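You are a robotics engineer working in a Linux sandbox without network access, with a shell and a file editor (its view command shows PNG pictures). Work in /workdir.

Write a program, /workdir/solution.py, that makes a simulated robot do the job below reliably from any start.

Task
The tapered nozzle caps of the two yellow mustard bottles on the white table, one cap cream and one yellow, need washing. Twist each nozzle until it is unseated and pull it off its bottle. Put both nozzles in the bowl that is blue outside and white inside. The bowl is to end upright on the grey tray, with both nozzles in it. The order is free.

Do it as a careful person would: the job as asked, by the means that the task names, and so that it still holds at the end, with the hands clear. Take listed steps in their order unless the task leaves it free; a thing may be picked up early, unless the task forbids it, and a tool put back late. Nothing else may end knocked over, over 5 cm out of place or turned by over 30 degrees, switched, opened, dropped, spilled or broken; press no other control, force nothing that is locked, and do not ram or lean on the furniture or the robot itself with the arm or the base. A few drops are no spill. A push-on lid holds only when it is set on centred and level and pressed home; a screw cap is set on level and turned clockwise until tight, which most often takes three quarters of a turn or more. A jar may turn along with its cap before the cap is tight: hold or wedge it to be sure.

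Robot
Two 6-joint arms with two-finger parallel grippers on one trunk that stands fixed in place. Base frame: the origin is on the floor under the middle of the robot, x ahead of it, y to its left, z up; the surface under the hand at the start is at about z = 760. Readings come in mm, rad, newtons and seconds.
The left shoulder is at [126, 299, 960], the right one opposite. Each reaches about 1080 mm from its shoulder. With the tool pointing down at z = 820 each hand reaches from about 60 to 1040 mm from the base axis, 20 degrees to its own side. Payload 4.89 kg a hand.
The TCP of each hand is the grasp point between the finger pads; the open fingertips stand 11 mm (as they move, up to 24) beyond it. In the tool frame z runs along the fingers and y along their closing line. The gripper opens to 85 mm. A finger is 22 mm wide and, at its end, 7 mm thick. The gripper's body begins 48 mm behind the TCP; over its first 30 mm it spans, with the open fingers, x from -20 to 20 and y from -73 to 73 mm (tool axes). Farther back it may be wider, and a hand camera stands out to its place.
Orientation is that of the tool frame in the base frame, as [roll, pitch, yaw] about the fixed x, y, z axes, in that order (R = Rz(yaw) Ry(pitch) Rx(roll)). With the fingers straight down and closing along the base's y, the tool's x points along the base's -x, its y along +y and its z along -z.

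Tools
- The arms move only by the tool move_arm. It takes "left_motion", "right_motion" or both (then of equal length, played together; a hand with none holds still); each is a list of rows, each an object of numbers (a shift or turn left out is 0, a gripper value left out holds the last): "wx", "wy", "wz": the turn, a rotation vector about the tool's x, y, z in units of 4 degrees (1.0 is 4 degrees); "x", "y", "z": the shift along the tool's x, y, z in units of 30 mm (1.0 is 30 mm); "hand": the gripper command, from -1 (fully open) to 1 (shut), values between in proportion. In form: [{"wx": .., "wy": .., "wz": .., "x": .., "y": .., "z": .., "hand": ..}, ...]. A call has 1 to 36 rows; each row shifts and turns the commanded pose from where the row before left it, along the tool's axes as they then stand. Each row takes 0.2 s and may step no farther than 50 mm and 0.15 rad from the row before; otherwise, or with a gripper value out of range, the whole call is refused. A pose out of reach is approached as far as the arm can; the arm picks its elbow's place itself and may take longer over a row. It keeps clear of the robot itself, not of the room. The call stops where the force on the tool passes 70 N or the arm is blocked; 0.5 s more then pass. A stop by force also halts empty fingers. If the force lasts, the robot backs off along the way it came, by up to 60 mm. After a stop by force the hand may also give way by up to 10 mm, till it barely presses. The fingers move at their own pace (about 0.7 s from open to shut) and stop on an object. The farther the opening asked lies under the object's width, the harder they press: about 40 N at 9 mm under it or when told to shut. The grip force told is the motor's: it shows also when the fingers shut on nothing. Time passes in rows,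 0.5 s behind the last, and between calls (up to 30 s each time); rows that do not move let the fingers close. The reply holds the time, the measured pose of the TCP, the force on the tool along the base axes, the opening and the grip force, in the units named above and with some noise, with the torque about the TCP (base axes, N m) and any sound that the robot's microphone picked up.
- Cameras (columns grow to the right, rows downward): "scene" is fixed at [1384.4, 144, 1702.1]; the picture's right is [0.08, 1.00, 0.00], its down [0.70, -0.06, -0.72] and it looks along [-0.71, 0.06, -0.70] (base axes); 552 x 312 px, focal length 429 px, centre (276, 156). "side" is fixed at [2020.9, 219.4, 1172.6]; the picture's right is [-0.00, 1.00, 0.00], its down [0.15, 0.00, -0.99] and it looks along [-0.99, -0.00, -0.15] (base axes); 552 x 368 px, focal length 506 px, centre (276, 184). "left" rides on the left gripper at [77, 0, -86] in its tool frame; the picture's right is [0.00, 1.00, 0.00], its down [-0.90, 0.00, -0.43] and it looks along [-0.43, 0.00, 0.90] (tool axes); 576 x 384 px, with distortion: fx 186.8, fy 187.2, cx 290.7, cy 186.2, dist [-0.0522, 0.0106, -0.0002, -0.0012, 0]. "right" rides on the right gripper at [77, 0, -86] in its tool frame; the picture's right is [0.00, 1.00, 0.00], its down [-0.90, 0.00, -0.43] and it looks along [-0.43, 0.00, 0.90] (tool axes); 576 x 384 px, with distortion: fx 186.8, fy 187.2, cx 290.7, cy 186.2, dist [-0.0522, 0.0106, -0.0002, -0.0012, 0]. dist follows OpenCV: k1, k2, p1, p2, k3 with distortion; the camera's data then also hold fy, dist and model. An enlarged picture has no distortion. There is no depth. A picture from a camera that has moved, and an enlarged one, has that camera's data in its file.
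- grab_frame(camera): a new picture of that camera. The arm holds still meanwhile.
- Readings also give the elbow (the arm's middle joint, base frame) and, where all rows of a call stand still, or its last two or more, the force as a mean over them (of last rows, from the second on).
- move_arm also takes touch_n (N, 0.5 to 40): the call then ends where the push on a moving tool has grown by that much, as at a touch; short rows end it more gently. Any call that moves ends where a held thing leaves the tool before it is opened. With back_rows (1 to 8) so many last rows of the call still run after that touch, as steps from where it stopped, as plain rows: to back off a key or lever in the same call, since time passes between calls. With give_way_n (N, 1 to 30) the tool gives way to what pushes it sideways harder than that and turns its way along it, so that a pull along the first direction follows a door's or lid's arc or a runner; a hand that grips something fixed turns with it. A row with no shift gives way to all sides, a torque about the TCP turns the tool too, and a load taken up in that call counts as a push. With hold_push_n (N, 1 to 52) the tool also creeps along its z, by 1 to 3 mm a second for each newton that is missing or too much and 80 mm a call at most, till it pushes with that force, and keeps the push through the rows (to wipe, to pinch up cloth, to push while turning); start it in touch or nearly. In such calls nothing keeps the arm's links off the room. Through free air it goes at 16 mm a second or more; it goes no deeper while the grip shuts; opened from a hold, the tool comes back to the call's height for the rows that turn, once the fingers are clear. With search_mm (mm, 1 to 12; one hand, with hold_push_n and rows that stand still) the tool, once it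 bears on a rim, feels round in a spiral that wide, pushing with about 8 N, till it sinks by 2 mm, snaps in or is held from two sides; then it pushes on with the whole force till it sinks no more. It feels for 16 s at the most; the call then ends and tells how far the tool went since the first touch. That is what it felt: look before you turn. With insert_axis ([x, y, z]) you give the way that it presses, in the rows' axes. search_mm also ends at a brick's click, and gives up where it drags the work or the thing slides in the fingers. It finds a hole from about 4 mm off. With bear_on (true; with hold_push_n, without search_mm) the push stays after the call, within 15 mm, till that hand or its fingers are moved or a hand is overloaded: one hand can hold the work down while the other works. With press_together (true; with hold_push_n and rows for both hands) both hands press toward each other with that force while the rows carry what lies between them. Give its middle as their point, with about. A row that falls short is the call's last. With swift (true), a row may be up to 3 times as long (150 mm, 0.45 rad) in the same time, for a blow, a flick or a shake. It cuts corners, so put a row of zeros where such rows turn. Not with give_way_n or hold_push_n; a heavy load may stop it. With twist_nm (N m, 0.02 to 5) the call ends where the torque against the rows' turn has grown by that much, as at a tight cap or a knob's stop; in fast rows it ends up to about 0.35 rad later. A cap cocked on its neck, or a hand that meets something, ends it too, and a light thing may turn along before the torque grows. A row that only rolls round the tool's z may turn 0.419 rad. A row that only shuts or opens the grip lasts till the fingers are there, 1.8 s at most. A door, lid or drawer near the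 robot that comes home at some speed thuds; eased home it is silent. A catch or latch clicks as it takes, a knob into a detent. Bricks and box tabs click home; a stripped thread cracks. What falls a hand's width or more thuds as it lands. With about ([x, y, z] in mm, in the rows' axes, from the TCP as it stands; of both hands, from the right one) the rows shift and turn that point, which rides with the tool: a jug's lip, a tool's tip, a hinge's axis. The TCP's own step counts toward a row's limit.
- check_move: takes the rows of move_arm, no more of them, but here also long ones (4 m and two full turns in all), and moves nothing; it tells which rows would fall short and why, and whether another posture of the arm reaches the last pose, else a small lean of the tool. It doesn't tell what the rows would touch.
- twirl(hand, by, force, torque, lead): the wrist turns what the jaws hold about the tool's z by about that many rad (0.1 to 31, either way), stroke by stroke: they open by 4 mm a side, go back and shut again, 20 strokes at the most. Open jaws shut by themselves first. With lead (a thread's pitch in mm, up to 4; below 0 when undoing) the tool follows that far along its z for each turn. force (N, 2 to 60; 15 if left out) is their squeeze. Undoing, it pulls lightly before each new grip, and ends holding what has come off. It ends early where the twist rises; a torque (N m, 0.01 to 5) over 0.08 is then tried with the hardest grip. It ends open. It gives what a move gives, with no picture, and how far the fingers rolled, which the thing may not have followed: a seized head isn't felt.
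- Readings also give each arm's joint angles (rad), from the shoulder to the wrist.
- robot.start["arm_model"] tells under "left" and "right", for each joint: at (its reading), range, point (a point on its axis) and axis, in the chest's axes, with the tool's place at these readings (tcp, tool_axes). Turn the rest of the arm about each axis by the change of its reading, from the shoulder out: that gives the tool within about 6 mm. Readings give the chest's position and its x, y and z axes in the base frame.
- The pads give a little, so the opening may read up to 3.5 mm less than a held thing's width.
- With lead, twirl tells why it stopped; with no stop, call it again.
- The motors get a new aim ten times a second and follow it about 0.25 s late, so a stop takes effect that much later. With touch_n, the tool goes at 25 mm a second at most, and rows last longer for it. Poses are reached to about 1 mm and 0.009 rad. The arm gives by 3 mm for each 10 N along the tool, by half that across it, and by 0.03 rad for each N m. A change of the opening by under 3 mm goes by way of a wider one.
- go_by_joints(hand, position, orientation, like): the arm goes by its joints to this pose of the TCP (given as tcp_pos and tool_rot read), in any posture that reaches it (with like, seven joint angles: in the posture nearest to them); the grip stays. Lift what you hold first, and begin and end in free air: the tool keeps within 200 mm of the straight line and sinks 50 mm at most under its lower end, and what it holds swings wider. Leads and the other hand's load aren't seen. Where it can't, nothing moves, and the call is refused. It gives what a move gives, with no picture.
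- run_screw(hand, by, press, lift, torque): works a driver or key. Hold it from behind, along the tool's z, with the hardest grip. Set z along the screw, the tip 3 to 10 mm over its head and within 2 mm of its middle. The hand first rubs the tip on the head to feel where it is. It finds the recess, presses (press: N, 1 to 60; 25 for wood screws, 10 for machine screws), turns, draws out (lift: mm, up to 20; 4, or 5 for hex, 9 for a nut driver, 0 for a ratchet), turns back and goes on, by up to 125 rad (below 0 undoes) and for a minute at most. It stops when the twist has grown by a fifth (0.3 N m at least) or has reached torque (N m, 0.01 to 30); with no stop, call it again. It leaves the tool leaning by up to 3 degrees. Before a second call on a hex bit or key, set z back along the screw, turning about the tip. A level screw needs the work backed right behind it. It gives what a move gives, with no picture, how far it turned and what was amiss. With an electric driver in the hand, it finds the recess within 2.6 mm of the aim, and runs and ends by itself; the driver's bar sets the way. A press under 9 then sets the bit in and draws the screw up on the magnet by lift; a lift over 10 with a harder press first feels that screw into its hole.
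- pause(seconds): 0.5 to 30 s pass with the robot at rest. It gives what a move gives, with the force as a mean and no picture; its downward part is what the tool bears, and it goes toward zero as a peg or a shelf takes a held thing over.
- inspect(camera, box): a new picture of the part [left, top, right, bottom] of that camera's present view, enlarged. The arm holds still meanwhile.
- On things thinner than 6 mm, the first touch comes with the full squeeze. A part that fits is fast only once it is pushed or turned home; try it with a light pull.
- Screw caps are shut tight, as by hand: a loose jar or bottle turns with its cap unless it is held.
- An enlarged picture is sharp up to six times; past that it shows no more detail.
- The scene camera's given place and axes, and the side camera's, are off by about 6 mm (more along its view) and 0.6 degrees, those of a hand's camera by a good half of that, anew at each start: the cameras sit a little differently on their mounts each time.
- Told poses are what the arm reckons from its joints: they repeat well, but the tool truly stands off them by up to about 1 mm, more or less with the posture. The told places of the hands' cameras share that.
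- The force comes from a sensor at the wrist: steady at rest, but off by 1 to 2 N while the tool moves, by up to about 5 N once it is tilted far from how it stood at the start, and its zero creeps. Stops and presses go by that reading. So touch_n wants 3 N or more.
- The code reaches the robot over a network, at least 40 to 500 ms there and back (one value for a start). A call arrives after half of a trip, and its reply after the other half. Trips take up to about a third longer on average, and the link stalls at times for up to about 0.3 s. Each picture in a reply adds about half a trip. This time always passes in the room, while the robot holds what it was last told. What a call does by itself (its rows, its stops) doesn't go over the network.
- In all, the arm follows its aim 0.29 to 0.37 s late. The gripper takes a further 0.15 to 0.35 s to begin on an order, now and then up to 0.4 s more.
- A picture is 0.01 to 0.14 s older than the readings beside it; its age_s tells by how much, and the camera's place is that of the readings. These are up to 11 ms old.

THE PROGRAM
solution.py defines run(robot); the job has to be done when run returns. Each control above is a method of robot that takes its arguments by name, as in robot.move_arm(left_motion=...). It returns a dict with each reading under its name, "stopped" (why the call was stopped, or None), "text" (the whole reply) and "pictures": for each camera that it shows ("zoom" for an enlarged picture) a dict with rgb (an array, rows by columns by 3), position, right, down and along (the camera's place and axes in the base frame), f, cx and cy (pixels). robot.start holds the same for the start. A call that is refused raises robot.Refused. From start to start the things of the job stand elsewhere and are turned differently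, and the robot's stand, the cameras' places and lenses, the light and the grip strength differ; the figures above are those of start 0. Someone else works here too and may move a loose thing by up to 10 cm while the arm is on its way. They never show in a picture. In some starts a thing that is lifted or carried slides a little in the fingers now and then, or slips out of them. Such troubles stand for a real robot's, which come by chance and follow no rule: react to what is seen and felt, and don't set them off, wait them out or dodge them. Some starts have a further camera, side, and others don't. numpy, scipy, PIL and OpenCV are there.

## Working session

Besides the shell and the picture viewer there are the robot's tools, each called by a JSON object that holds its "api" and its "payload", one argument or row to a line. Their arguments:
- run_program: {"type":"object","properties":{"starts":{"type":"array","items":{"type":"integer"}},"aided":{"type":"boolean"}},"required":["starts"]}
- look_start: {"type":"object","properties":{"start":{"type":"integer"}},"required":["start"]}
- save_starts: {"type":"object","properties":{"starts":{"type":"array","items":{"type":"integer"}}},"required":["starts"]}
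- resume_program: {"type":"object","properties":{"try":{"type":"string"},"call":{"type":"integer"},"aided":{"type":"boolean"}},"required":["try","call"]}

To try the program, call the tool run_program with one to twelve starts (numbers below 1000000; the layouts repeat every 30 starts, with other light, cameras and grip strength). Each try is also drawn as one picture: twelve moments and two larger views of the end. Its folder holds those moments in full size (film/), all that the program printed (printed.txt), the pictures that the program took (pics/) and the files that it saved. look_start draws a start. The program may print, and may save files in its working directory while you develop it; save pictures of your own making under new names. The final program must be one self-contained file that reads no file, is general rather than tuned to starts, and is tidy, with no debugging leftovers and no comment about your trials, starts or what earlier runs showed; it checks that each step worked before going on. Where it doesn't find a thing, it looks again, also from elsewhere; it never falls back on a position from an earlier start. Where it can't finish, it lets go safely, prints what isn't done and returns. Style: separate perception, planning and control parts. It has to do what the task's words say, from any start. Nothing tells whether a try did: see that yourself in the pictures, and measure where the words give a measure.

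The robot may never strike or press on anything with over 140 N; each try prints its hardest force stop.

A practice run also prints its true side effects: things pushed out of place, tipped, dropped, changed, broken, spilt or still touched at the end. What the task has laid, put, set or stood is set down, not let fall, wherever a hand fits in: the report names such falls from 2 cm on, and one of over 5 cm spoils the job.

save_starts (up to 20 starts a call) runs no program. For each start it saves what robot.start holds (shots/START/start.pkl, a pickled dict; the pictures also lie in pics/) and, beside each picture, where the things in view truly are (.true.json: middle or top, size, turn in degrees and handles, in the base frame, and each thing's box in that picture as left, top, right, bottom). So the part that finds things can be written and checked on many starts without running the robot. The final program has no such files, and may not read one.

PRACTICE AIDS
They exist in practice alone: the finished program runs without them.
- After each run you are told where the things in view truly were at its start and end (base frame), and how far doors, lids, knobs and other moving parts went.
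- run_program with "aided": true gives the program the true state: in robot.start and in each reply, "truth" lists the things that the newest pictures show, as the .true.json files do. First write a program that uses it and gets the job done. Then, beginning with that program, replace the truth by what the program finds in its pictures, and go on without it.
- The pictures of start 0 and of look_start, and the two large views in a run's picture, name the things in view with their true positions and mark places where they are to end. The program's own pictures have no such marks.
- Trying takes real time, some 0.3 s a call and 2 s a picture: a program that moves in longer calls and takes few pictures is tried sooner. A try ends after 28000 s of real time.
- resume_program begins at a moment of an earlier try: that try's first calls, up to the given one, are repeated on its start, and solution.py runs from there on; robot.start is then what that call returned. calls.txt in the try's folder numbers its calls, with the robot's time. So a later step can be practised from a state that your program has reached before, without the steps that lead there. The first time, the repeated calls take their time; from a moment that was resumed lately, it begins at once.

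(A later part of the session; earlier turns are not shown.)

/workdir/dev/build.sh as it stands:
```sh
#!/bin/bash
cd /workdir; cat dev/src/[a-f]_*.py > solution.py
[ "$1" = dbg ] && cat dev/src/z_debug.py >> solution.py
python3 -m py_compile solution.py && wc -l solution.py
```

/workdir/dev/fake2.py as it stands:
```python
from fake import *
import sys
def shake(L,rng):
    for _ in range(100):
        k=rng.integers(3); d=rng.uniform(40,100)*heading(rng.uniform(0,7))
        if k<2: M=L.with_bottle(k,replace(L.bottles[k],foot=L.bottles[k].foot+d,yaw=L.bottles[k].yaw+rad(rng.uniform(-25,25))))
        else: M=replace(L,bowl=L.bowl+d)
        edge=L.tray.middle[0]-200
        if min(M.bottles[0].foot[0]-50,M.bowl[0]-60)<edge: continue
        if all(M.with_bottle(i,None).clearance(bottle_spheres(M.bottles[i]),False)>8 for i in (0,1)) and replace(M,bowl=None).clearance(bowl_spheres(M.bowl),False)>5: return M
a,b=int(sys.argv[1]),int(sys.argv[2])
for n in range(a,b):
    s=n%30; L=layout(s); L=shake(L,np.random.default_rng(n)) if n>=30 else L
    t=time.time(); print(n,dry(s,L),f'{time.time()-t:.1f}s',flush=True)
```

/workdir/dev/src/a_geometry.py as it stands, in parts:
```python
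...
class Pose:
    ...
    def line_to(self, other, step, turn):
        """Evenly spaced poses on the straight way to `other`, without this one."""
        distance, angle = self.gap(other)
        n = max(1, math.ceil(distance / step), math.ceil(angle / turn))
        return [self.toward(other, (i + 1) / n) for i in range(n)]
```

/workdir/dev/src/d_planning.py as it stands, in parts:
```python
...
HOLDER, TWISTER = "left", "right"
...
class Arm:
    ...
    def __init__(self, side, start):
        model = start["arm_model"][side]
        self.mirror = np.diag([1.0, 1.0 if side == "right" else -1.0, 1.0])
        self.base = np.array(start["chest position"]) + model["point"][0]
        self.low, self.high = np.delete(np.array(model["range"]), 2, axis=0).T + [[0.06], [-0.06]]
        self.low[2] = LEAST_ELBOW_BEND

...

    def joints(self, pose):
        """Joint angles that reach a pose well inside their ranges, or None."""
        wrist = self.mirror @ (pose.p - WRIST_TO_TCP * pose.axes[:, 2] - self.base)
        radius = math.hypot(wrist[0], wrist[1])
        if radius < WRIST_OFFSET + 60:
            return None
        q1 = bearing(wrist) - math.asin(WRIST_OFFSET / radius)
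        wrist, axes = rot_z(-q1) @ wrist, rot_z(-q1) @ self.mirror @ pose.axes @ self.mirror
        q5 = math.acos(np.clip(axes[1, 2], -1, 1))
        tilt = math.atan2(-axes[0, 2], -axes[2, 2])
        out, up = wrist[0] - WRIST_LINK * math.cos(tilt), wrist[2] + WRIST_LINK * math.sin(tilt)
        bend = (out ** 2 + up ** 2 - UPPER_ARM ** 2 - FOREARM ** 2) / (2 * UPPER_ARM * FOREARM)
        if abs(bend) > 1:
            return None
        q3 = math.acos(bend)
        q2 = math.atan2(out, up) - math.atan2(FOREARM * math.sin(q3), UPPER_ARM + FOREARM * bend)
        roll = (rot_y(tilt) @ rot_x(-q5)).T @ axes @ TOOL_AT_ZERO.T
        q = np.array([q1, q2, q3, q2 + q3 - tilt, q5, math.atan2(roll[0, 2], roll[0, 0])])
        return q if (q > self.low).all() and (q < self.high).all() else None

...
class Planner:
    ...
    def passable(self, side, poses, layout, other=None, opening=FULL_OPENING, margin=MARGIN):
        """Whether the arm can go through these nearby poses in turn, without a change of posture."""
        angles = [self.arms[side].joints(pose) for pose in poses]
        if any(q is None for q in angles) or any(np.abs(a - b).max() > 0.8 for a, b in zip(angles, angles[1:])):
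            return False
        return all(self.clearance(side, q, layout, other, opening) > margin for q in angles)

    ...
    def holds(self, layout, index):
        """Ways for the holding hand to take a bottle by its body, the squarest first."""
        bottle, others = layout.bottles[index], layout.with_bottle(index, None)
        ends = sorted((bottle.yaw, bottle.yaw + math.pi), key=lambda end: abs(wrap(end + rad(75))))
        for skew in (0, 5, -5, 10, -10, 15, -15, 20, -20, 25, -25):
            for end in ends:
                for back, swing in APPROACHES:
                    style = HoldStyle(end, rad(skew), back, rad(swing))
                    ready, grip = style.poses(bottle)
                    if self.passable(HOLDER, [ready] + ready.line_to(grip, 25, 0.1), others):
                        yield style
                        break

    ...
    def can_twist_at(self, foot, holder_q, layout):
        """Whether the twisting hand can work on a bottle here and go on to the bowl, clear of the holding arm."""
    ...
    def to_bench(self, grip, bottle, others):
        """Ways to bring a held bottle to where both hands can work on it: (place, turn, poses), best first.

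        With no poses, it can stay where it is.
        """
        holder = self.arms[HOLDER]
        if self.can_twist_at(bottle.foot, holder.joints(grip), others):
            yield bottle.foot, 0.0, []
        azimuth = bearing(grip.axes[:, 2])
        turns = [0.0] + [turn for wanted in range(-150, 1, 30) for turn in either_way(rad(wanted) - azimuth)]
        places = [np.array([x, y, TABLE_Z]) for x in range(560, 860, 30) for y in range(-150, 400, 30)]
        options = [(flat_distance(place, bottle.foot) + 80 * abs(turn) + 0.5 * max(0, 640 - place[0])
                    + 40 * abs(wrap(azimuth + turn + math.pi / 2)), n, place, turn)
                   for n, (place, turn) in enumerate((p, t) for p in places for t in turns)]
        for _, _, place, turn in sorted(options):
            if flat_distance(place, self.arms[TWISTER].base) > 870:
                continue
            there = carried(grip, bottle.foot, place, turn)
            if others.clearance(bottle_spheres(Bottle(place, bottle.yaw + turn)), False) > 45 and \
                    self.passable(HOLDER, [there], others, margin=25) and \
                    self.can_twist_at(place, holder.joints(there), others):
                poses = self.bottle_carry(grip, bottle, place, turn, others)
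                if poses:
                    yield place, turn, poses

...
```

```bash
cd /workdir; tail -32 runs/009_start4/log.txt | cut -c1-200; echo; grep -E "honey|est bottle 1" runs/009_start3/log.txt | cut -c1-120; grep -E "honey|est bottle 0" runs/009_start3/log.txt | grep est; for s in 3 4 6 7 11 12 26; do echo S$s; grep -E "cap_comes_off<unscrew pause" runs/009_start$s/log.txt | cut -d'}' -f2 | tr '\n' ';'; echo; done
```

```text
      est bowl [536.5 -55.  768. ]
#120 276.0 put_cap_in_bowl<uncap move_arm R 2  [560.1, -45.1, 886.5] F [-0.7, 1.1, -0.5] T [-0.16, -0.11, -0.02] w 36.9 43.3 
      truth ('nozzle', [561, -45, 883], -152, 2)
#121 279.6 put_cap_in_bowl<uncap move_arm R 13  [559.7, -45.4, 824.7] F [-0.2, 0.3, -0.7] T [-0.05, -0.02, 0.01] w 36.9 43.3 
      truth ('nozzle', [561, -46, 821], -152, 2)
#122 283.0 put_cap_in_bowl<uncap move_arm R 16  [559.5, -45.7, 805.1] F [-0.6, -0.1, 0.3] T [-0.14, 0.03, 0.02] w 36.9 43.7 STOP stopped in row 12 (right hand): TOUCH
      truth ('nozzle', [561, -46, 801], -152, 2)
#123 284.6 put_cap_in_bowl<uncap move_arm R 1 -0.08235294117647052 [560.4, -45.0, 805.5] F [0.4, 0.8, 0.6] T [-0.16, 0.03, -0.01] w 46.4 0.0 
      truth ('nozzle', [553, -45, 792], -148, 9) ('nozzle', [522, -61, 792], -178, 11) ('cereal', [540, -56, 798], -53, 0)
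#124 287.3 put_cap_in_bowl<uncap move_arm R 8  [559.5, -45.3, 914.5] F [-0.3, 1.2, -1.3] T [-0.19, -0.04, -0.01] w 46.4 0.2 
#126 292.3 travel<park move_arm R 18  [495.1, -551.3, 1128.0] F [0.1, 1.1, -0.5] T [-0.15, 0.02, -0.02] w 46.4 0.1 
#127 293.6 travel<park move_arm R 1  [490.4, -550.8, 1129.9] F [-0.5, 0.6, -0.9] T [-0.07, -0.06, -0.01] w 46.4 0.1 
#129 300.0 carry_bottle<uncap move_arm L 25  [406.5, 682.5, 869.3] F [0.3, -2.4, -3.2] T [0.32, 0.08, 0.11] w 54.3 43.7 
      truth ('honey ', [410, 676, 852], 116, 3)
      est bottle 1 [404.2 675.8] 116.6 False
#130 302.5 carry_bottle<uncap move_arm L 14  [406.9, 681.9, 858.7] F [0.2, -2.4, -2.9] T [0.29, 0.09, 0.1] w 54.3 43.6 STOP stopped in row 8 (left hand): TOUCH
      truth ('honey ', [410, 676, 841], 116, 3)
#131 304.4 release_bottle<uncap move_arm L 1 -1.0 [406.3, 682.5, 858.9] F [0.2, -1.9, 1.2] T [0.26, 0.07, 0.09] w 84.7 0.0 
      truth ('honey ', [414, 676, 840], 117, 0)
#132 307.4 release_bottle<uncap move_arm L 10  [382.9, 737.1, 993.7] F [0.4, -2.2, 0.6] T [0.22, 0.05, 0.07] w 84.7 0.1 
#134 310.1 travel<views move_arm L 6  [389.1, 711.0, 1065.2] F [0.4, -0.9, 0.2] T [0.15, 0.04, 0.02] w 84.7 0.0 
#135  views<look_at_bottle grab_frame {'camera': 'left'}
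      est bottle 1 [415.6 674.6] 116.8 False
#137 315.3 travel<park move_arm L 15  [489.7, 550.7, 1130.6] F [0.4, 0.0, 0.0] T [0.0, 0.06, -0.01] w 84.7 0.0 
#139 319.8 travel<views move_arm R 15  [512.5, -65.6, 1060.8] F [-0.4, 0.7, -0.8] T [-0.07, -0.1, -0.04] w 46.4 0.0 
#140  views<look_at_bowl grab_frame {'camera': 'right'}
      est bowl [535.  -53.5 768. ]
#142 322.8 travel<views move_arm R 4  [537.6, -61.5, 1112.5] F [-0.7, 0.6, -0.7] T [-0.09, -0.11, -0.03] w 46.4 0.0 
#143  views<look_at_tray grab_frame {'camera': 'right'}
      est tray [544. -61.] 0
      est bowl [536.5 -52.  768. ]
>>> True

      est bottle 1 [968.6 326.5] -87.6 True
      truth ('honey ', [659, 361, 840], 77, 0) ('nozzle', [659, 361, 929], 77, 0) ('mustar', [962, 330, 843], 90, 0) ('n
      truth ('honey ', [660, 361, 840], 77, 1) ('nozzle', [661, 360, 929], 77, 1)
      truth ('honey ', [593, 249, 841], 77, 2) ('nozzle', [591, 247, 930], 77, 2)
      truth ('honey ', [593, 248, 841], 77, 2) ('nozzle', [591, 246, 930], 77, 2)
      truth ('honey ', [594, 250, 840], 77, 0) ('nozzle', [594, 250, 929], 77, 0)
      truth ('honey ', [593, 250, 840], 77, 0) ('nozzle', [592, 250, 929], 77, 0)
      truth ('honey ', [592, 250, 840], 77, 1) ('nozzle', [591, 251, 929], 77, 1)
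      truth ('honey ', [592, 249, 840], 77, 1) ('nozzle', [592, 248, 933], 21, 1)
      truth ('honey ', [592, 250, 840], 77, 1) ('nozzle', [591, 250, 932], 21, 1)
      truth ('honey ', [591, 247, 842], 77, 3) ('nozzle', [588, 244, 935], -144, 1)
      truth ('honey ', [593, 250, 840], 77, 1) ('nozzle', [585, 242, 943], -144, 1)
      truth ('honey ', [666, 366, 852], 78, 1)
      truth ('honey ', [666, 366, 840], 78, 1)
      truth ('honey ', [667, 366, 840], 78, 0)
      est bottle 1 [962.5 332.5] -89.8 True
      est bottle 1 [957.9 329.2] -89.0 True
      est bottle 1 [680.  60.] -89.0 True
      est bottle 1 [682.9  57.7] 87.8 True
      est bottle 1 [682.9  57.7] 87.8 False
      est bottle 1 [957.9 329.2] 91.0 False
      est bottle 1 [960.3 331.7] -85.7 False
      est bottle 0 [667.  361.1] -104.6 True
      est bottle 0 [661.3 361.9] -103.5 True
      est bottle 0 [661.1 361.6] -103.5 True
      est bottle 0 [590. 240.] -103.5 True
      est bottle 0 [587.9 246. ] 75.3 True
      est bottle 0 [587.9 246. ] 75.3 False
      est bottle 0 [661.1 361.6] 76.5 False
      est bottle 0 [669.4 365.5] 77.0 False
S3
 [8.78, 8.16, -0.58] [-10.45, -8.82, 8.65]; [0.39, 0.09, -0.56] [-2.15, 0.31, 1.3]; [0.22, -0.08, -0.84] [-1.45, 0.08, 0.66]; [-0.07, -0.18, -0.81] [-1.56, 0.07, 0.58];
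S4
 [0.16, 0.71, -1.53] [-0.15, -0.59, 0.5]; [-0.23, 0.51, -0.59] [-0.05, -0.74, 0.35]; [0.07, -0.81, -1.23] [-1.32, -0.09, 2.3]; [-0.56, 0.57, -0.74] [-0.74, -1.15, 2.69];
S6
 [-0.46, -0.35, 0.17] [2.01, -1.46, 1.76]; [-0.23, 0.18, 0.1] [1.82, -1.49, 1.92]; [-0.5, -0.75, 0.23] [1.42, -2.43, -0.48]; [-0.2, -0.13, 0.16] [1.49, -3.01, -0.4];
S7
 [-0.28, 0.01, 0.36] [-1.85, 0.68, -1.79]; [0.05, -0.28, -0.35] [-1.67, 0.92, -1.75]; [-2.57, -1.19, 0.28] [3.37, 0.76, 3.35]; [0.07, 0.37, -0.35] [1.83, -0.13, 1.9];
S11
 [0.54, 0.21, -0.16] [1.42, 0.19, -0.58]; [0.16, 0.16, -0.02] [1.45, 0.08, -0.42]; [-0.31, 0.06, 0.15] [1.52, 1.77, 1.34]; [0.6, 0.61, 0.03] [1.27, 1.67, 1.44];
S12
 [0.99, 2.43, -0.15] [0.49, -0.93, 0.38]; [-0.52, 0.23, -0.72] [1.58, 0.4, -0.1]; [-0.8, 1.04, -0.01] [1.5, 0.12, 0.32]; [-0.44, 0.53, -0.46] [0.98, 0.66, -0.03];
S26
 [-8.05, 0.55, 0.46] [8.72, -1.82, -1.17]; [-0.34, 0.06, -0.23] [1.68, -0.56, -1.59]; [2.63, 2.94, -0.14] [1.53, 2.23, 2.35]; [-0.27, -0.06, -0.46] [3.99, 3.3, 2.94];
```

```bash
cd /workdir; grep -n -A52 "take_bottle<uncap move_arm L 1 1.0" runs/009_start3/log.txt | head -56 | cut -c1-190; for s in 3 4 6 7 11 12 26 9; do echo S$s $(grep -A1 -E "carry_bottle<uncap move_arm" runs/009_start$s/log.txt | grep -v STOP | grep -oE "truth \('(honey|must)[^)]*\)" | grep -oE "8[0-9][0-9]\], -?[0-9]+, [0-9]+" | sed 's/\], -\?[0-9]*,/\//' | tr -d ' ' ); done
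```

```text
48:#38 68.4 take_bottle<uncap move_arm L 1 1.0 [662.6, 370.8, 854.5] F [-1.9, -0.2, 1.3] T [0.07, -0.18, 0.2] w 54.4 51.3 
49-      truth ('honey ', [660, 361, 840], 77, 1) ('nozzle', [661, 360, 929], 77, 1)
50-#40 71.8 carry_bottle<uncap move_arm L 10  [592.3, 249.6, 867.2] F [-0.2, 2.1, 3.8] T [0.1, -0.2, 0.2] w 54.4 51.2 
51-      truth ('honey ', [593, 249, 841], 77, 2) ('nozzle', [591, 247, 930], 77, 2)
52-      est bottle 0 [590. 240.] -103.5 True
53-#41 73.1 carry_bottle<uncap move_arm L 13  [592.1, 249.0, 867.3] F [-0.5, 1.2, 1.8] T [0.12, -0.16, 0.17] w 54.4 51.1 STOP stopped in row 2 (left hand): TOUCH
54-      truth ('honey ', [593, 248, 841], 77, 2) ('nozzle', [591, 246, 930], 77, 2)
55-#42 74.6 uncap move_arm L 1 -0.6470588235294117 [592.0, 248.1, 867.2] F [-1.5, 0.0, 1.2] T [0.09, -0.16, 0.22] w 70.0 0.1 
56-      truth ('honey ', [594, 250, 840], 77, 0) ('nozzle', [594, 250, 929], 77, 0)
57-#43 77.2 uncap move_arm L 1 1.0 [592.1, 248.3, 867.4] F [-1.1, -0.3, 1.4] T [0.11, -0.11, 0.19] w 54.4 51.7 
58-      truth ('honey ', [593, 250, 840], 77, 0) ('nozzle', [592, 250, 929], 77, 0)
59-#44 79.0 take_cap<uncap move_arm R 1 -0.45882352941176463 [490.6, -549.3, 1130.0] F [0.4, -0.1, -0.7] T [0.01, 0.06, -0.01] w 62.5 0.0 
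60-#46 86.4 travel<take_cap move_arm R 30  [586.7, 241.4, 996.6] F [0.3, 0.2, -0.1] T [-0.01, 0.02, 0.0] w 62.5 0.0 
61-#47 87.7 travel<take_cap move_arm R 1  [589.4, 240.4, 994.9] F [-0.6, -0.2, -0.2] T [0.03, -0.09, -0.01] w 62.5 0.2 
62-#48  take_cap<uncap grab_frame {'camera': 'right'}
63-#49 91.0 take_cap<uncap move_arm R 8  [589.4, 240.2, 994.7] F [0.4, 0.3, -0.3] T [-0.04, 0.05, 0.0] w 62.5 0.1 
64-#50  take_cap<uncap grab_frame {'camera': 'right'}
65-      est bottle 0 [587.9 246. ] 75.3 True
66-#51 93.0 take_cap<uncap move_arm R 1  [587.4, 246.5, 975.3] F [0.4, -0.2, -0.2] T [0.02, 0.03, 0.0] w 62.5 0.0 
67-#52 95.6 take_cap<uncap move_arm R 8  [587.4, 245.8, 934.4] F [0.0, -0.2, 0.0] T [0.03, -0.02, 0.01] w 62.5 0.1 
68-#53 97.5 take_cap<uncap move_arm R 1 1.0 [589.3, 245.0, 935.6] F [2.9, -3.1, 2.5] T [-0.11, -0.25, -0.01] w 36.7 51.6 
69-      truth ('honey ', [592, 250, 840], 77, 1) ('nozzle', [591, 251, 929], 77, 1)
70-#54 105.7 unscrew<uncap move_arm R 36  [587.3, 247.1, 939.3] F [-0.8, 2.9, 1.4] T [-0.18, -0.22, -0.03] w 36.7 51.6 
71-      truth ('honey ', [592, 249, 840], 77, 1) ('nozzle', [592, 248, 933], 21, 1)
72-#55 107.2 unscrew<uncap move_arm R 1 -0.17647058823529416 [587.2, 245.8, 938.2] F [0.7, -0.1, -0.3] T [0.02, 0.11, 0.01] w 49.7 0.0 
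73-      truth ('honey ', [592, 250, 840], 77, 1) ('nozzle', [591, 250, 932], 21, 1)
74-#56 110.8 unscrew<uncap move_arm R 13  [587.6, 246.3, 938.3] F [0.0, 0.1, -0.1] T [-0.01, -0.01, -0.01] w 49.7 0.0 
75-#57 113.3 unscrew<uncap move_arm R 1 1.0 [589.0, 245.5, 939.3] F [3.9, -1.0, 0.6] T [-0.09, -0.15, -0.01] w 36.7 50.9 
76-#58 118.9 unscrew<uncap move_arm R 23  [590.1, 248.4, 941.7] F [8.6, 8.3, -0.6] T [0.22, -0.15, 0.03] w 36.7 50.7 
77-      truth ('honey ', [591, 247, 842], 77, 3) ('nozzle', [588, 244, 935], -144, 1)
78-#59 120.3 cap_comes_off<unscrew pause {'seconds': 0.5} [8.78, 8.16, -0.58] [-10.45, -8.82, 8.65]
79-#60 122.7 cap_comes_off<unscrew move_arm R 7  [587.5, 245.9, 950.1] F [0.5, -0.1, -0.6] T [0.02, 0.06, 0.0] w 36.7 51.6 
80-      truth ('honey ', [593, 250, 840], 77, 1) ('nozzle', [585, 242, 943], -144, 1)
81-#61 124.0 cap_comes_off<unscrew pause {'seconds': 0.5} [0.39, 0.09, -0.56] [-2.15, 0.31, 1.3]
82-#62 126.0 cap_comes_off<unscrew move_arm R 5  [587.4, 246.1, 970.5] F [0.4, 0.0, -1.0] T [0.01, 0.05, -0.01] w 36.7 51.3 
83-      truth ('nozzle', [585, 242, 964], -144, 1)
84-      est bottle 0 [587.9 246. ] 75.3 False
85-#64 130.8 travel<put_cap_in_bowl move_arm R 17  [639.0, -175.8, 886.1] F [0.2, 0.1, -0.5] T [-0.01, 0.03, 0.0] w 36.7 50.6 
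86-      truth ('nozzle', [634, -176, 879], 153, 1)
87-#65  put_cap_in_bowl<uncap grab_frame {'camera': 'right'}
88-      est bowl [ 642.5 -177.5  768. ]
89-#66 132.5 put_cap_in_bowl<uncap move_arm R 1  [622.4, -180.7, 885.8] F [0.5, 0.2, -0.3] T [-0.01, 0.06, -0.01] w 36.7 50.9 
90-      truth ('nozzle', [617, -181, 879], 153, 1)
91-#67 136.1 put_cap_in_bowl<uncap move_arm R 13  [622.9, -180.3, 823.5] F [0.5, 0.1, 0.0] T [-0.01, 0.07, 0.02] w 36.7 50.6 
92-      truth ('nozzle', [618, -181, 817], 153, 1)
93-#68 139.4 put_cap_in_bowl<uncap move_arm R 17  [622.9, -180.2, 806.3] F [1.1, 0.4, 0.1] T [-0.04, 0.0, 0.02] w 36.7 50.7 STOP stopped in row 12 (right hand): TOUCH
94-      truth ('nozzle', [618, -180, 799], 153, 1)
95-#69 141.0 put_cap_in_bowl<uncap move_arm R 1 -0.08235294117647052 [622.1, -179.9, 806.2] F [0.2, 0.0, -0.2] T [0.0, 0.02, 0.01] w 45.5 0.1 
96-      truth ('nozzle', [622, -179, 793], 153, 15)
97-#70 143.7 put_cap_in_bowl<uncap move_arm R 8  [622.0, -180.3, 915.8] F [-0.4, -0.5, -0.6] T [0.06, -0.07, -0.02] w 45.5 0.1 
98-#72 147.8 travel<park move_arm R 14  [488.5, -550.4, 1127.0] F [-0.3, 0.0, -0.7] T [0.01, -0.05, -0.01] w 45.5 0.0 
99-#73 149.0 travel<park move_arm R 1  [490.8, -550.6, 1130.3] F [-0.1, 0.3, 0.1] T [-0.05, -0.02, 0.0] w 45.5 0.0 
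100-#75 152.4 carry_bottle<uncap move_arm L 10  [664.9, 364.2, 879.2] F [-1.3, -0.4, -2.6] T [0.17, -0.18, 0.18] w 54.4 51.5 
--
120:#92 183.1 take_bottle<uncap move_arm L 1 1.0 [957.5, 339.1, 856.3] F [-1.7, 0.2, 1.6] T [0.1, -0.08, 0.2] w 54.4 51.1 
121-      truth ('mustar', [959, 329, 843], 91, 0) ('nozzle', [959, 329, 932], 91, 0)
S3 841/2 841/2 852/1 840/1 852/0 841/0 851/2 844/2
S4 856/0 843/0 854/0 843/0 853/1 843/1 852/3 841/3
S6 854/0 843/0 855/0 843/0 852/0 851/0 840/0 852/0 852/0 840/0
S7 855/0 843/0 854/0 843/0 852/1 843/1 854/2 841/2
S11 855/0 843/0 855/0 843/0 851/0 850/1 840/1 853/1 854/0 840/0
S12 856/0 840/0 852/0 843/0 851/0 840/0 854/0 840/0
S26 855/0 843/0 855/0 843/0 853/2 841/2 855/1 841/1
S9 854/0 843/0 855/0 843/0
```

```bash
cd /workdir; ls runs/009_start3/pics | head -50; cat runs/009_start3/calls.txt | head -12; python3 - <<'E'
from PIL import Image
import glob
ims=[]
for r in sorted(glob.glob('runs/00[89]_start*')):
    fs=sorted(glob.glob(r+'/pics/*right.png'))
    if r.endswith('t9'): continue
    ims.append(Image.open(fs[-2]).crop((220,60,360,200)).resize((420,420),Image.BICUBIC))
W=Image.new('RGB',(420*4,420*2))
for i,m in enumerate(ims[:8]): W.paste(m,(420*(i%4),420*(i//4)))
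W.save('/tmp/t.png')
E
```

```text
000_left.json
000_left.png
000_right.json
000_right.png
000_scene.json
000_scene.png
000_side.json
000_side.png
003_right.json
003_right.png
009_right.json
009_right.png
014_right.json
014_right.png
022_right.json
022_right.png
032_right.json
032_right.png
038_left.json
038_left.png
043_left.json
043_left.png
046_left.json
046_left.png
060_right.json
060_right.png
062_right.json
062_right.png
082_right.json
082_right.png
101_left.json
101_left.png
106_left.json
106_left.png
110_left.json
110_left.png
113_left.json
113_left.png
126_right.json
126_right.png
128_right.json
128_right.png
146_right.json
146_right.png
163_left.json
163_left.png
171_right.json
171_right.png
174_right.json
174_right.png
1 1.1 s check_move
2 3.4 s move_arm
3 3.8 s grab_frame
4 4.8 s check_move
5 6.9 s move_arm
6 7.2 s check_move
7 10.4 s move_arm
8 10.8 s grab_frame
9 12.9 s move_arm
10 13.2 s check_move
11 15.5 s move_arm
12 15.8 s grab_frame
```

View /tmp/t.png

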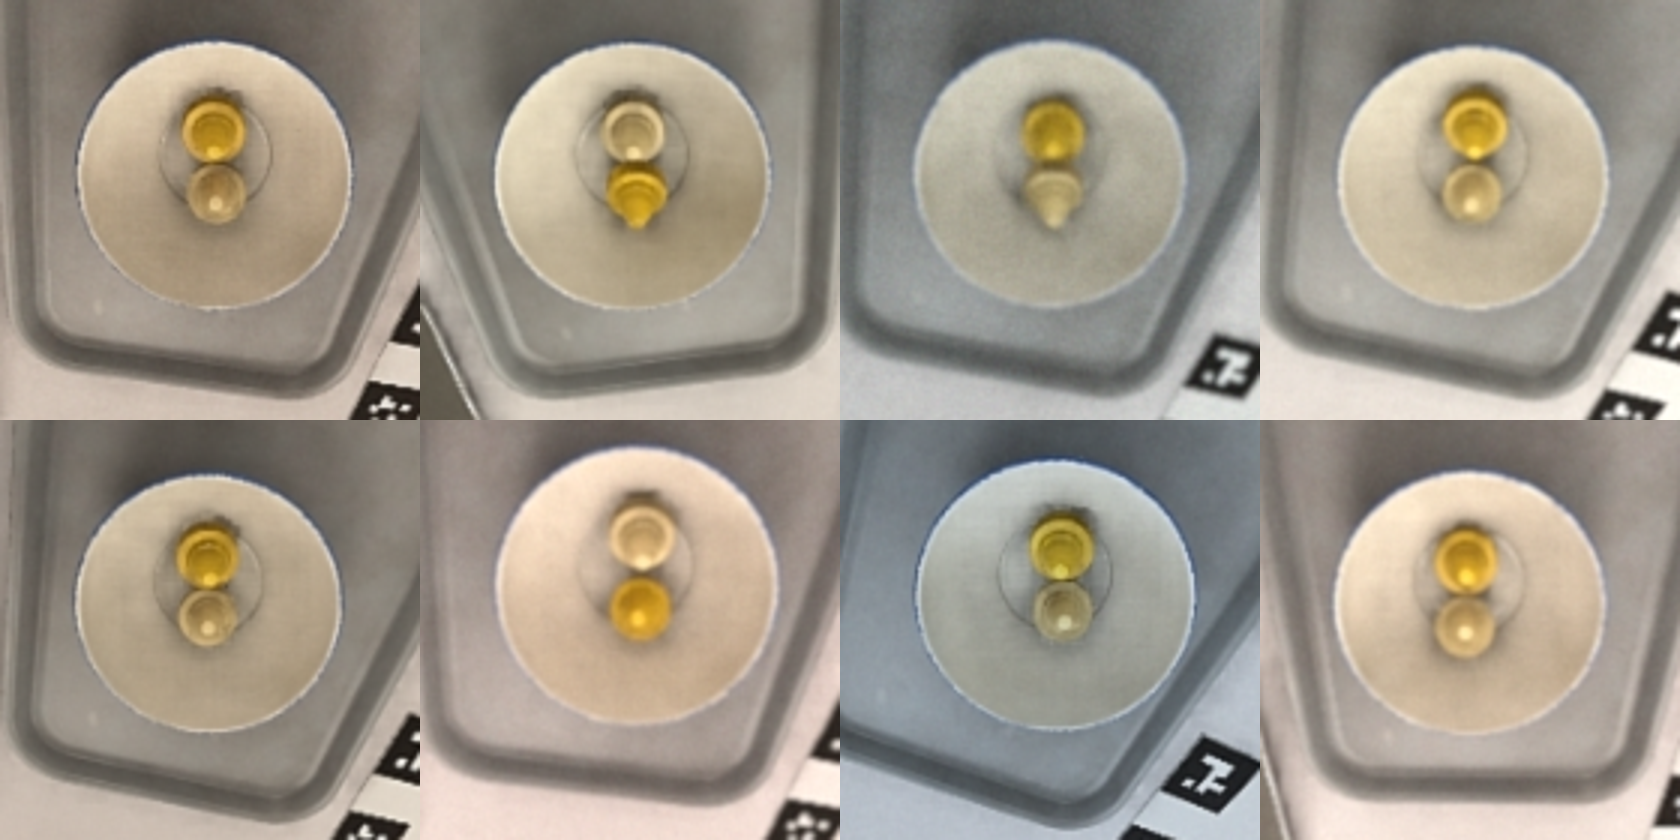

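```bash
cd /workdir/dev; export OMP_NUM_THREADS=1 OPENBLAS_NUM_THREADS=1
python3 - <<'E'
p='src/d_planning.py'; s=open(p).read()
def rep(a,b):
    global s
    assert s.count(a)==1,(a,s.count(a)); s=s.replace(a,b)
rep("+ [[0.06], [-0.06]]","+ [[0.04], [-0.04]]")
rep('''    def joints(self, pose):
        """Joint angles that reach a pose well inside their ranges, or None."""''','''    def joints(self, pose, spare=0.0):
        """Joint angles that reach a pose inside their ranges, with some to spare; or None."""''')
rep("(q > self.low).all() and (q < self.high).all()","(q > self.low + spare).all() and (q < self.high - spare).all()")
rep('''                    if self.passable(HOLDER, [ready] + ready.line_to(grip, 25, 0.1), others):
''','''                    if self.arms[HOLDER].joints(grip, 0.06) is not None and \\
                            self.passable(HOLDER, [ready] + ready.line_to(grip, 25, 0.1), others):
''')
rep('''        if self.can_twist_at(bottle.foot, holder.joints(grip), others):
''','''        if holder.joints(grip) is not None and self.can_twist_at(bottle.foot, holder.joints(grip), others):
''')
open(p,'w').write(s)
E
(python3 fake2.py 0 75 > /tmp/f1.txt 2>&1 & python3 fake2.py 75 150 > /tmp/f2.txt 2>&1; wait); cat /tmp/f1.txt /tmp/f2.txt | grep -E "NO|RELAY|Error|[0-9][0-9]\.[0-9]s"; ./build.sh dbg
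```

```text
1455 solution.py
```

{"api": "run_program", "payload": {
  "starts": [9,1,2,5,8,10,43,44,45,46,47,48],
  "aided": true
}}

```text
start 9: the program ran to its end; ended at 295 s after 145 calls; force stops 0; side effects: none; picture: runs/010_start9/film.png
truly, at the start (base frame, mm): honey mustard bottle middle [534.0, 797.0, 840.0], turned -150.0 degrees; nozzle cap middle [534.0, 797.0, 929.0], turned -150.0 degrees; bowl top [480.0, 430.0, 768.0], turned 91.0 degrees; mustard bottle middle [912.0, 432.0, 843.0], turned 90.0 degrees; nozzle cap middle [912.0, 432.0, 932.0], turned 90.0 degrees; cereal bowl middle [480.0, 430.0, 794.0], turned 91.0 degrees; object tray middle [600.0, -73.0, 771.0], turned 0.0 degrees
truly, at the end (base frame, mm): honey mustard bottle middle [532.0, 796.0, 840.0], turned -151.0 degrees; nozzle cap middle [612.0, -59.0, 794.0], turned -62.0 degrees; bowl top [595.0, -68.0, 772.0], turned 88.0 degrees; mustard bottle middle [910.0, 432.0, 843.0], turned 94.0 degrees; nozzle cap middle [580.0, -73.0, 791.0], turned -179.0 degrees; cereal bowl middle [595.0, -68.0, 798.0], turned 88.0 degrees; object tray middle [600.0, -73.0, 771.0], turned 0.0 degrees
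truly, parts that move: kitchen scale tare button slides from 0 (shut) to 2 (open) mm: -0 at the start, -0 to -0 on the way, -0 at the end; scale power button slides from 0 (shut) to 2 (open) mm: -0 at the start, -0 to -0 on the way, -0 at the end
[#145] True

start 1: the program ran to its end; ended at 196 s after 145 calls; force stops 0; side effects: none; picture: runs/010_start1/film.png
truly, at the start (base frame, mm): honey mustard bottle middle [473.0, 309.0, 840.0], turned 23.0 degrees; nozzle cap middle [473.0, 309.0, 929.0], turned 23.0 degrees; bowl top [457.0, 61.0, 768.0], turned -174.0 degrees; mustard bottle middle [838.0, 246.0, 843.0], turned 90.0 degrees; nozzle cap middle [838.0, 246.0, 932.0], turned 90.0 degrees; cereal bowl middle [457.0, 61.0, 794.0], turned -174.0 degrees; object tray middle [526.0, -260.0, 771.0], turned 0.0 degrees
truly, at the end (base frame, mm): honey mustard bottle middle [473.0, 309.0, 840.0], turned 23.0 degrees; nozzle cap middle [473.0, 309.0, 929.0], turned 23.0 degrees; bowl top [524.0, -256.0, 772.0], turned -176.0 degrees; mustard bottle middle [840.0, 249.0, 843.0], turned 92.0 degrees; nozzle cap middle [508.0, -256.0, 789.0], turned 168.0 degrees; cereal bowl middle [524.0, -256.0, 798.0], turned -176.0 degrees; object tray middle [526.0, -260.0, 771.0], turned 0.0 degrees
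truly, parts that move: kitchen scale tare button slides from 0 (shut) to 2 (open) mm: -0 at the start, -0 to -0 on the way, -0 at the end; scale power button slides from 0 (shut) to 2 (open) mm: -0 at the start, -0 to -0 on the way, -0 at the end
[#12] Setback: the bowl is no longer where it was seen
[#47] Setback: the bottle is no longer where it was seen
[#54] Setback: the bottle is no longer where it was seen
[#61] Setback: the bottle is no longer where it was seen
[#68] Setback: the bottle is no longer where it was seen
[#75] Setback: the bottle is no longer where it was seen
[#82] Setback: the bottle is no longer where it was seen
[#145] True

start 2: the program ran to its end; ended at 281 s after 163 calls; force stops 0; side effects: object tray was pushed out of place; picture: runs/010_start2/film.png
truly, at the start (base frame, mm): honey mustard bottle middle [591.0, 546.0, 840.0], turned 58.0 degrees; nozzle cap middle [591.0, 546.0, 929.0], turned 58.0 degrees; bowl top [516.0, 149.0, 768.0], turned -93.0 degrees; mustard bottle middle [912.0, 260.0, 843.0], turned 90.0 degrees; nozzle cap middle [912.0, 260.0, 932.0], turned 90.0 degrees; cereal bowl middle [516.0, 149.0, 794.0], turned -93.0 degrees; object tray middle [499.0, -346.0, 771.0], turned 90.0 degrees
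truly, at the end (base frame, mm): honey mustard bottle middle [593.0, 548.0, 840.0], turned 58.0 degrees; nozzle cap middle [498.0, -525.0, 792.0], turned 98.0 degrees; bowl top [483.0, -515.0, 772.0], turned -91.0 degrees; mustard bottle middle [911.0, 259.0, 843.0], turned 94.0 degrees; nozzle cap middle [468.0, -507.0, 792.0], turned 141.0 degrees; cereal bowl middle [483.0, -515.0, 798.0], turned -91.0 degrees; object tray middle [484.0, -568.0, 771.0], turned 88.0 degrees; kitchen scale tare button middle [684.0, -551.0, 779.0], slid to -0.0 (shut 0.0, open 2.0)
truly, parts that move: kitchen scale tare button slides from 0 (shut) to 2 (open) mm: -0 at the start, -0 to -0 on the way, -0 at the end; scale power button slides from 0 (shut) to 2 (open) mm: -0 at the start, -0 to -0 on the way, -0 at the end
[#163] True

start 5: the program ran to its end; ended at 214 s after 135 calls; force stops 0; side effects: none; picture: runs/010_start5/film.png
truly, at the start (base frame, mm): honey mustard bottle middle [585.0, 573.0, 840.0], turned 178.0 degrees; nozzle cap middle [585.0, 573.0, 929.0], turned 178.0 degrees; bowl top [530.0, -7.0, 768.0], turned 80.0 degrees; mustard bottle middle [912.0, 229.0, 843.0], turned 90.0 degrees; nozzle cap middle [912.0, 229.0, 932.0], turned 90.0 degrees; cereal bowl middle [530.0, -7.0, 794.0], turned 80.0 degrees; object tray middle [600.0, -276.0, 771.0], turned 0.0 degrees
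truly, at the end (base frame, mm): honey mustard bottle middle [585.0, 573.0, 840.0], turned 178.0 degrees; nozzle cap middle [585.0, 573.0, 929.0], turned 178.0 degrees; bowl top [595.0, -272.0, 772.0], turned 79.0 degrees; mustard bottle middle [911.0, 230.0, 843.0], turned 93.0 degrees; nozzle cap middle [581.0, -271.0, 789.0], turned 165.0 degrees; cereal bowl middle [595.0, -272.0, 798.0], turned 79.0 degrees; object tray middle [600.0, -276.0, 771.0], turned 0.0 degrees; scale power button middle [658.0, -526.0, 770.0], slid to -0.0 (shut 0.0, open 2.0)
truly, parts that move: scale power button slides from 0 (shut) to 2 (open) mm: -0 at the start, -0 to -0 on the way, -0 at the end; kitchen scale tare button slides from 0 (shut) to 2 (open) mm: -0 at the start, -0 to -0 on the way, -0 at the end
[#89] Setback: the bottle is no longer where it was seen
[#98] Setback: the bottle is no longer where it was seen
[#105] Setback: the bottle is no longer where it was seen
[#112] Setback: the bottle is no longer where it was seen
[#119] Setback: the bottle is no longer where it was seen
[#126] Setback: the bottle is no longer where it was seen
[#135] True

start 8: the program ran to its end; ended at 250 s after 140 calls; force stops 0; side effects: none; picture: runs/010_start8/film.png
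truly, at the start (base frame, mm): honey mustard bottle middle [504.0, 535.0, 840.0], turned 74.0 degrees; nozzle cap middle [504.0, 535.0, 929.0], turned 74.0 degrees; bowl top [545.0, 28.0, 768.0], turned -24.0 degrees; mustard bottle middle [927.0, 196.0, 843.0], turned 90.0 degrees; nozzle cap middle [927.0, 196.0, 932.0], turned 90.0 degrees; cereal bowl middle [545.0, 28.0, 794.0], turned -24.0 degrees; object tray middle [615.0, -310.0, 771.0], turned 0.0 degrees
truly, at the end (base frame, mm): honey mustard bottle middle [503.0, 537.0, 840.0], turned 73.0 degrees; nozzle cap middle [626.0, -322.0, 791.0], turned 126.0 degrees; bowl top [610.0, -318.0, 772.0], turned -26.0 degrees; mustard bottle middle [923.0, 197.0, 843.0], turned 94.0 degrees; nozzle cap middle [591.0, -318.0, 793.0], turned 172.0 degrees; cereal bowl middle [610.0, -318.0, 798.0], turned -26.0 degrees; object tray middle [615.0, -310.0, 771.0], turned 0.0 degrees
truly, parts that move: kitchen scale tare button slides from 0 (shut) to 2 (open) mm: -0 at the start, -0 to -0 on the way, -0 at the end; scale power button slides from 0 (shut) to 2 (open) mm: -0 at the start, -0 to -0 on the way, -0 at the end
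[#140] True

start 10: the program ran to its end; ended at 248 s after 141 calls; force stops 0; side effects: none; picture: runs/010_start10/film.png
truly, at the start (base frame, mm): honey mustard bottle middle [541.0, 608.0, 840.0], turned 112.0 degrees; nozzle cap middle [541.0, 608.0, 929.0], turned 112.0 degrees; bowl top [559.0, 143.0, 768.0], turned -65.0 degrees; mustard bottle middle [912.0, 388.0, 843.0], turned 90.0 degrees; nozzle cap middle [912.0, 388.0, 932.0], turned 90.0 degrees; cereal bowl middle [559.0, 143.0, 794.0], turned -65.0 degrees; object tray middle [600.0, -118.0, 771.0], turned 0.0 degrees
truly, at the end (base frame, mm): honey mustard bottle middle [543.0, 609.0, 840.0], turned 113.0 degrees; nozzle cap middle [608.0, -115.0, 791.0], turned -166.0 degrees; bowl top [592.0, -120.0, 772.0], turned -69.0 degrees; mustard bottle middle [905.0, 385.0, 843.0], turned 93.0 degrees; nozzle cap middle [574.0, -126.0, 793.0], turned 176.0 degrees; cereal bowl middle [592.0, -120.0, 798.0], turned -69.0 degrees; object tray middle [600.0, -118.0, 771.0], turned 0.0 degrees
truly, parts that move: scale power button slides from 0 (shut) to 2 (open) mm: -0 at the start, -0 to -0 on the way, -0 at the end; kitchen scale tare button slides from 0 (shut) to 2 (open) mm: -0 at the start, -0 to -0 on the way, -0 at the end
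[#141] True

start 43: the program ran to its end; ended at 254 s after 145 calls; force stops 0; side effects: none; picture: runs/010_start43/film.png
truly, at the start (base frame, mm): honey mustard bottle middle [472.0, 463.0, 840.0], turned -144.0 degrees; nozzle cap middle [472.0, 463.0, 929.0], turned -144.0 degrees; bowl top [513.0, 201.0, 768.0], turned -160.0 degrees; mustard bottle middle [912.0, 336.0, 843.0], turned 90.0 degrees; nozzle cap middle [912.0, 336.0, 932.0], turned 90.0 degrees; cereal bowl middle [513.0, 201.0, 794.0], turned -160.0 degrees; object tray middle [600.0, -169.0, 771.0], turned 0.0 degrees
truly, at the end (base frame, mm): honey mustard bottle middle [471.0, 463.0, 840.0], turned -145.0 degrees; nozzle cap middle [619.0, -166.0, 794.0], turned -69.0 degrees; bowl top [598.0, -169.0, 772.0], turned -162.0 degrees; mustard bottle middle [905.0, 332.0, 843.0], turned 93.0 degrees; nozzle cap middle [585.0, -171.0, 789.0], turned 175.0 degrees; cereal bowl middle [598.0, -169.0, 798.0], turned -162.0 degrees; object tray middle [600.0, -169.0, 771.0], turned 0.0 degrees
truly, parts that move: kitchen scale tare button slides from 0 (shut) to 2 (open) mm: -0 at the start, -0 to -0 on the way, -0 at the end; scale power button slides from 0 (shut) to 2 (open) mm: -0 at the start, -0 to -0 on the way, -0 at the end
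[#145] True

start 44: the program ran to its end; ended at 313 s after 148 calls; force stops 0; side effects: none; picture: runs/010_start44/film.png
truly, at the start (base frame, mm): honey mustard bottle middle [580.0, 541.0, 840.0], turned -51.0 degrees; nozzle cap middle [580.0, 541.0, 929.0], turned -51.0 degrees; bowl top [637.0, 364.0, 768.0], turned -62.0 degrees; mustard bottle middle [962.0, 395.0, 843.0], turned 90.0 degrees; nozzle cap middle [962.0, 395.0, 932.0], turned 90.0 degrees; cereal bowl middle [637.0, 364.0, 794.0], turned -62.0 degrees; object tray middle [650.0, -110.0, 771.0], turned 0.0 degrees
truly, at the end (base frame, mm): honey mustard bottle middle [580.0, 541.0, 840.0], turned -49.0 degrees; nozzle cap middle [663.0, -92.0, 794.0], turned 31.0 degrees; bowl top [645.0, -103.0, 772.0], turned -57.0 degrees; mustard bottle middle [959.0, 392.0, 843.0], turned 94.0 degrees; nozzle cap middle [629.0, -104.0, 791.0], turned 178.0 degrees; cereal bowl middle [645.0, -103.0, 798.0], turned -57.0 degrees; object tray middle [650.0, -110.0, 771.0], turned 0.0 degrees
truly, parts that move: scale power button slides from 0 (shut) to 2 (open) mm: -0 at the start, -0 to -0 on the way, -0 at the end; kitchen scale tare button slides from 0 (shut) to 2 (open) mm: -0 at the start, -0 to -0 on the way, -0 at the end
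[#148] True

start 45: the program ran to its end; ended at 263 s after 145 calls; force stops 0; side effects: none; picture: runs/010_start45/film.png
truly, at the start (base frame, mm): honey mustard bottle middle [457.0, 349.0, 840.0], turned -86.0 degrees; nozzle cap middle [457.0, 349.0, 929.0], turned -86.0 degrees; bowl top [450.0, 80.0, 768.0], turned 91.0 degrees; mustard bottle middle [862.0, 134.0, 843.0], turned 90.0 degrees; nozzle cap middle [862.0, 134.0, 932.0], turned 90.0 degrees; cereal bowl middle [450.0, 80.0, 794.0], turned 91.0 degrees; object tray middle [550.0, -372.0, 771.0], turned 0.0 degrees
truly, at the end (base frame, mm): honey mustard bottle middle [460.0, 350.0, 840.0], turned -83.0 degrees; nozzle cap middle [560.0, -375.0, 791.0], turned -35.0 degrees; bowl top [544.0, -372.0, 772.0], turned 91.0 degrees; mustard bottle middle [862.0, 137.0, 843.0], turned 94.0 degrees; nozzle cap middle [521.0, -368.0, 794.0], turned 164.0 degrees; cereal bowl middle [544.0, -372.0, 798.0], turned 91.0 degrees; object tray middle [550.0, -372.0, 771.0], turned 0.0 degrees
truly, parts that move: scale power button slides from 0 (shut) to 2 (open) mm: -0 at the start, -0 to -0 on the way, -0 at the end; kitchen scale tare button slides from 0 (shut) to 2 (open) mm: -0 at the start, -0 to -0 on the way, -0 at the end
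[#145] True

start 46: the program ran to its end; ended at 247 s after 143 calls; force stops 0; side effects: none; picture: runs/010_start46/film.png
truly, at the start (base frame, mm): honey mustard bottle middle [491.0, 360.0, 840.0], turned -143.0 degrees; nozzle cap middle [491.0, 360.0, 929.0], turned -143.0 degrees; bowl top [497.0, 139.0, 768.0], turned -63.0 degrees; mustard bottle middle [862.0, 296.0, 843.0], turned 90.0 degrees; nozzle cap middle [862.0, 296.0, 932.0], turned 90.0 degrees; cereal bowl middle [497.0, 139.0, 794.0], turned -63.0 degrees; object tray middle [550.0, -210.0, 771.0], turned 0.0 degrees
truly, at the end (base frame, mm): honey mustard bottle middle [491.0, 360.0, 840.0], turned -143.0 degrees; nozzle cap middle [523.0, -209.0, 794.0], turned -71.0 degrees; bowl top [544.0, -205.0, 772.0], turned -60.0 degrees; mustard bottle middle [860.0, 299.0, 843.0], turned 91.0 degrees; nozzle cap middle [558.0, -203.0, 789.0], turned 173.0 degrees; cereal bowl middle [544.0, -205.0, 798.0], turned -60.0 degrees; object tray middle [550.0, -210.0, 771.0], turned 0.0 degrees
truly, parts that move: scale power button slides from 0 (shut) to 2 (open) mm: -0 at the start, -0 to -0 on the way, -0 at the end; kitchen scale tare button slides from 0 (shut) to 2 (open) mm: -0 at the start, -0 to -0 on the way, -0 at the end
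[#143] True

start 47: the program ran to its end; ended at 240 s after 135 calls; force stops 0; side effects: none; picture: runs/010_start47/film.png
truly, at the start (base frame, mm): honey mustard bottle middle [506.0, 651.0, 840.0], turned 147.0 degrees; nozzle cap middle [506.0, 651.0, 929.0], turned 147.0 degrees; bowl top [480.0, 77.0, 768.0], turned -81.0 degrees; mustard bottle middle [912.0, 302.0, 843.0], turned 90.0 degrees; nozzle cap middle [912.0, 302.0, 932.0], turned 90.0 degrees; cereal bowl middle [480.0, 77.0, 794.0], turned -81.0 degrees; object tray middle [600.0, -204.0, 771.0], turned 0.0 degrees
truly, at the end (base frame, mm): honey mustard bottle middle [506.0, 651.0, 840.0], turned 147.0 degrees; nozzle cap middle [506.0, 651.0, 929.0], turned 147.0 degrees; bowl top [600.0, -208.0, 772.0], turned -79.0 degrees; mustard bottle middle [908.0, 299.0, 843.0], turned 93.0 degrees; nozzle cap middle [586.0, -210.0, 789.0], turned 174.0 degrees; cereal bowl middle [600.0, -208.0, 798.0], turned -79.0 degrees; object tray middle [600.0, -204.0, 771.0], turned 0.0 degrees
truly, parts that move: scale power button slides from 0 (shut) to 2 (open) mm: -0 at the start, -0 to -0 on the way, -0 at the end; kitchen scale tare button slides from 0 (shut) to 2 (open) mm: -0 at the start, -0 to -0 on the way, -0 at the end
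[#91] Setback: the bottle is no longer where it was seen
[#99] Setback: the bottle is no longer where it was seen
[#106] Setback: the bottle is no longer where it was seen
[#113] Setback: the bottle is no longer where it was seen
[#120] Setback: the bottle is no longer where it was seen
[#127] Setback: the bottle is no longer where it was seen
[#135] True

start 48: the program ran to its end; ended at 260 s after 144 calls; force stops 0; side effects: none; picture: runs/010_start48/film.png
truly, at the start (base frame, mm): honey mustard bottle middle [484.0, 524.0, 840.0], turned -80.0 degrees; nozzle cap middle [484.0, 524.0, 929.0], turned -80.0 degrees; bowl top [467.0, 76.0, 768.0], turned -82.0 degrees; mustard bottle middle [862.0, 291.0, 843.0], turned 90.0 degrees; nozzle cap middle [862.0, 291.0, 932.0], turned 90.0 degrees; cereal bowl middle [467.0, 76.0, 794.0], turned -82.0 degrees; object tray middle [550.0, -215.0, 771.0], turned 0.0 degrees
truly, at the end (base frame, mm): honey mustard bottle middle [490.0, 520.0, 840.0], turned -80.0 degrees; nozzle cap middle [565.0, -213.0, 793.0], turned -5.0 degrees; bowl top [546.0, -219.0, 772.0], turned -85.0 degrees; mustard bottle middle [862.0, 294.0, 843.0], turned 93.0 degrees; nozzle cap middle [530.0, -220.0, 789.0], turned 172.0 degrees; cereal bowl middle [546.0, -219.0, 798.0], turned -85.0 degrees; object tray middle [550.0, -215.0, 771.0], turned 0.0 degrees
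truly, parts that move: scale power button slides from 0 (shut) to 2 (open) mm: -0 at the start, -0 to -0 on the way, -0 at the end; kitchen scale tare button slides from 0 (shut) to 2 (open) mm: -0 at the start, -0 to -0 on the way, -0 at the end
[#144] True
```

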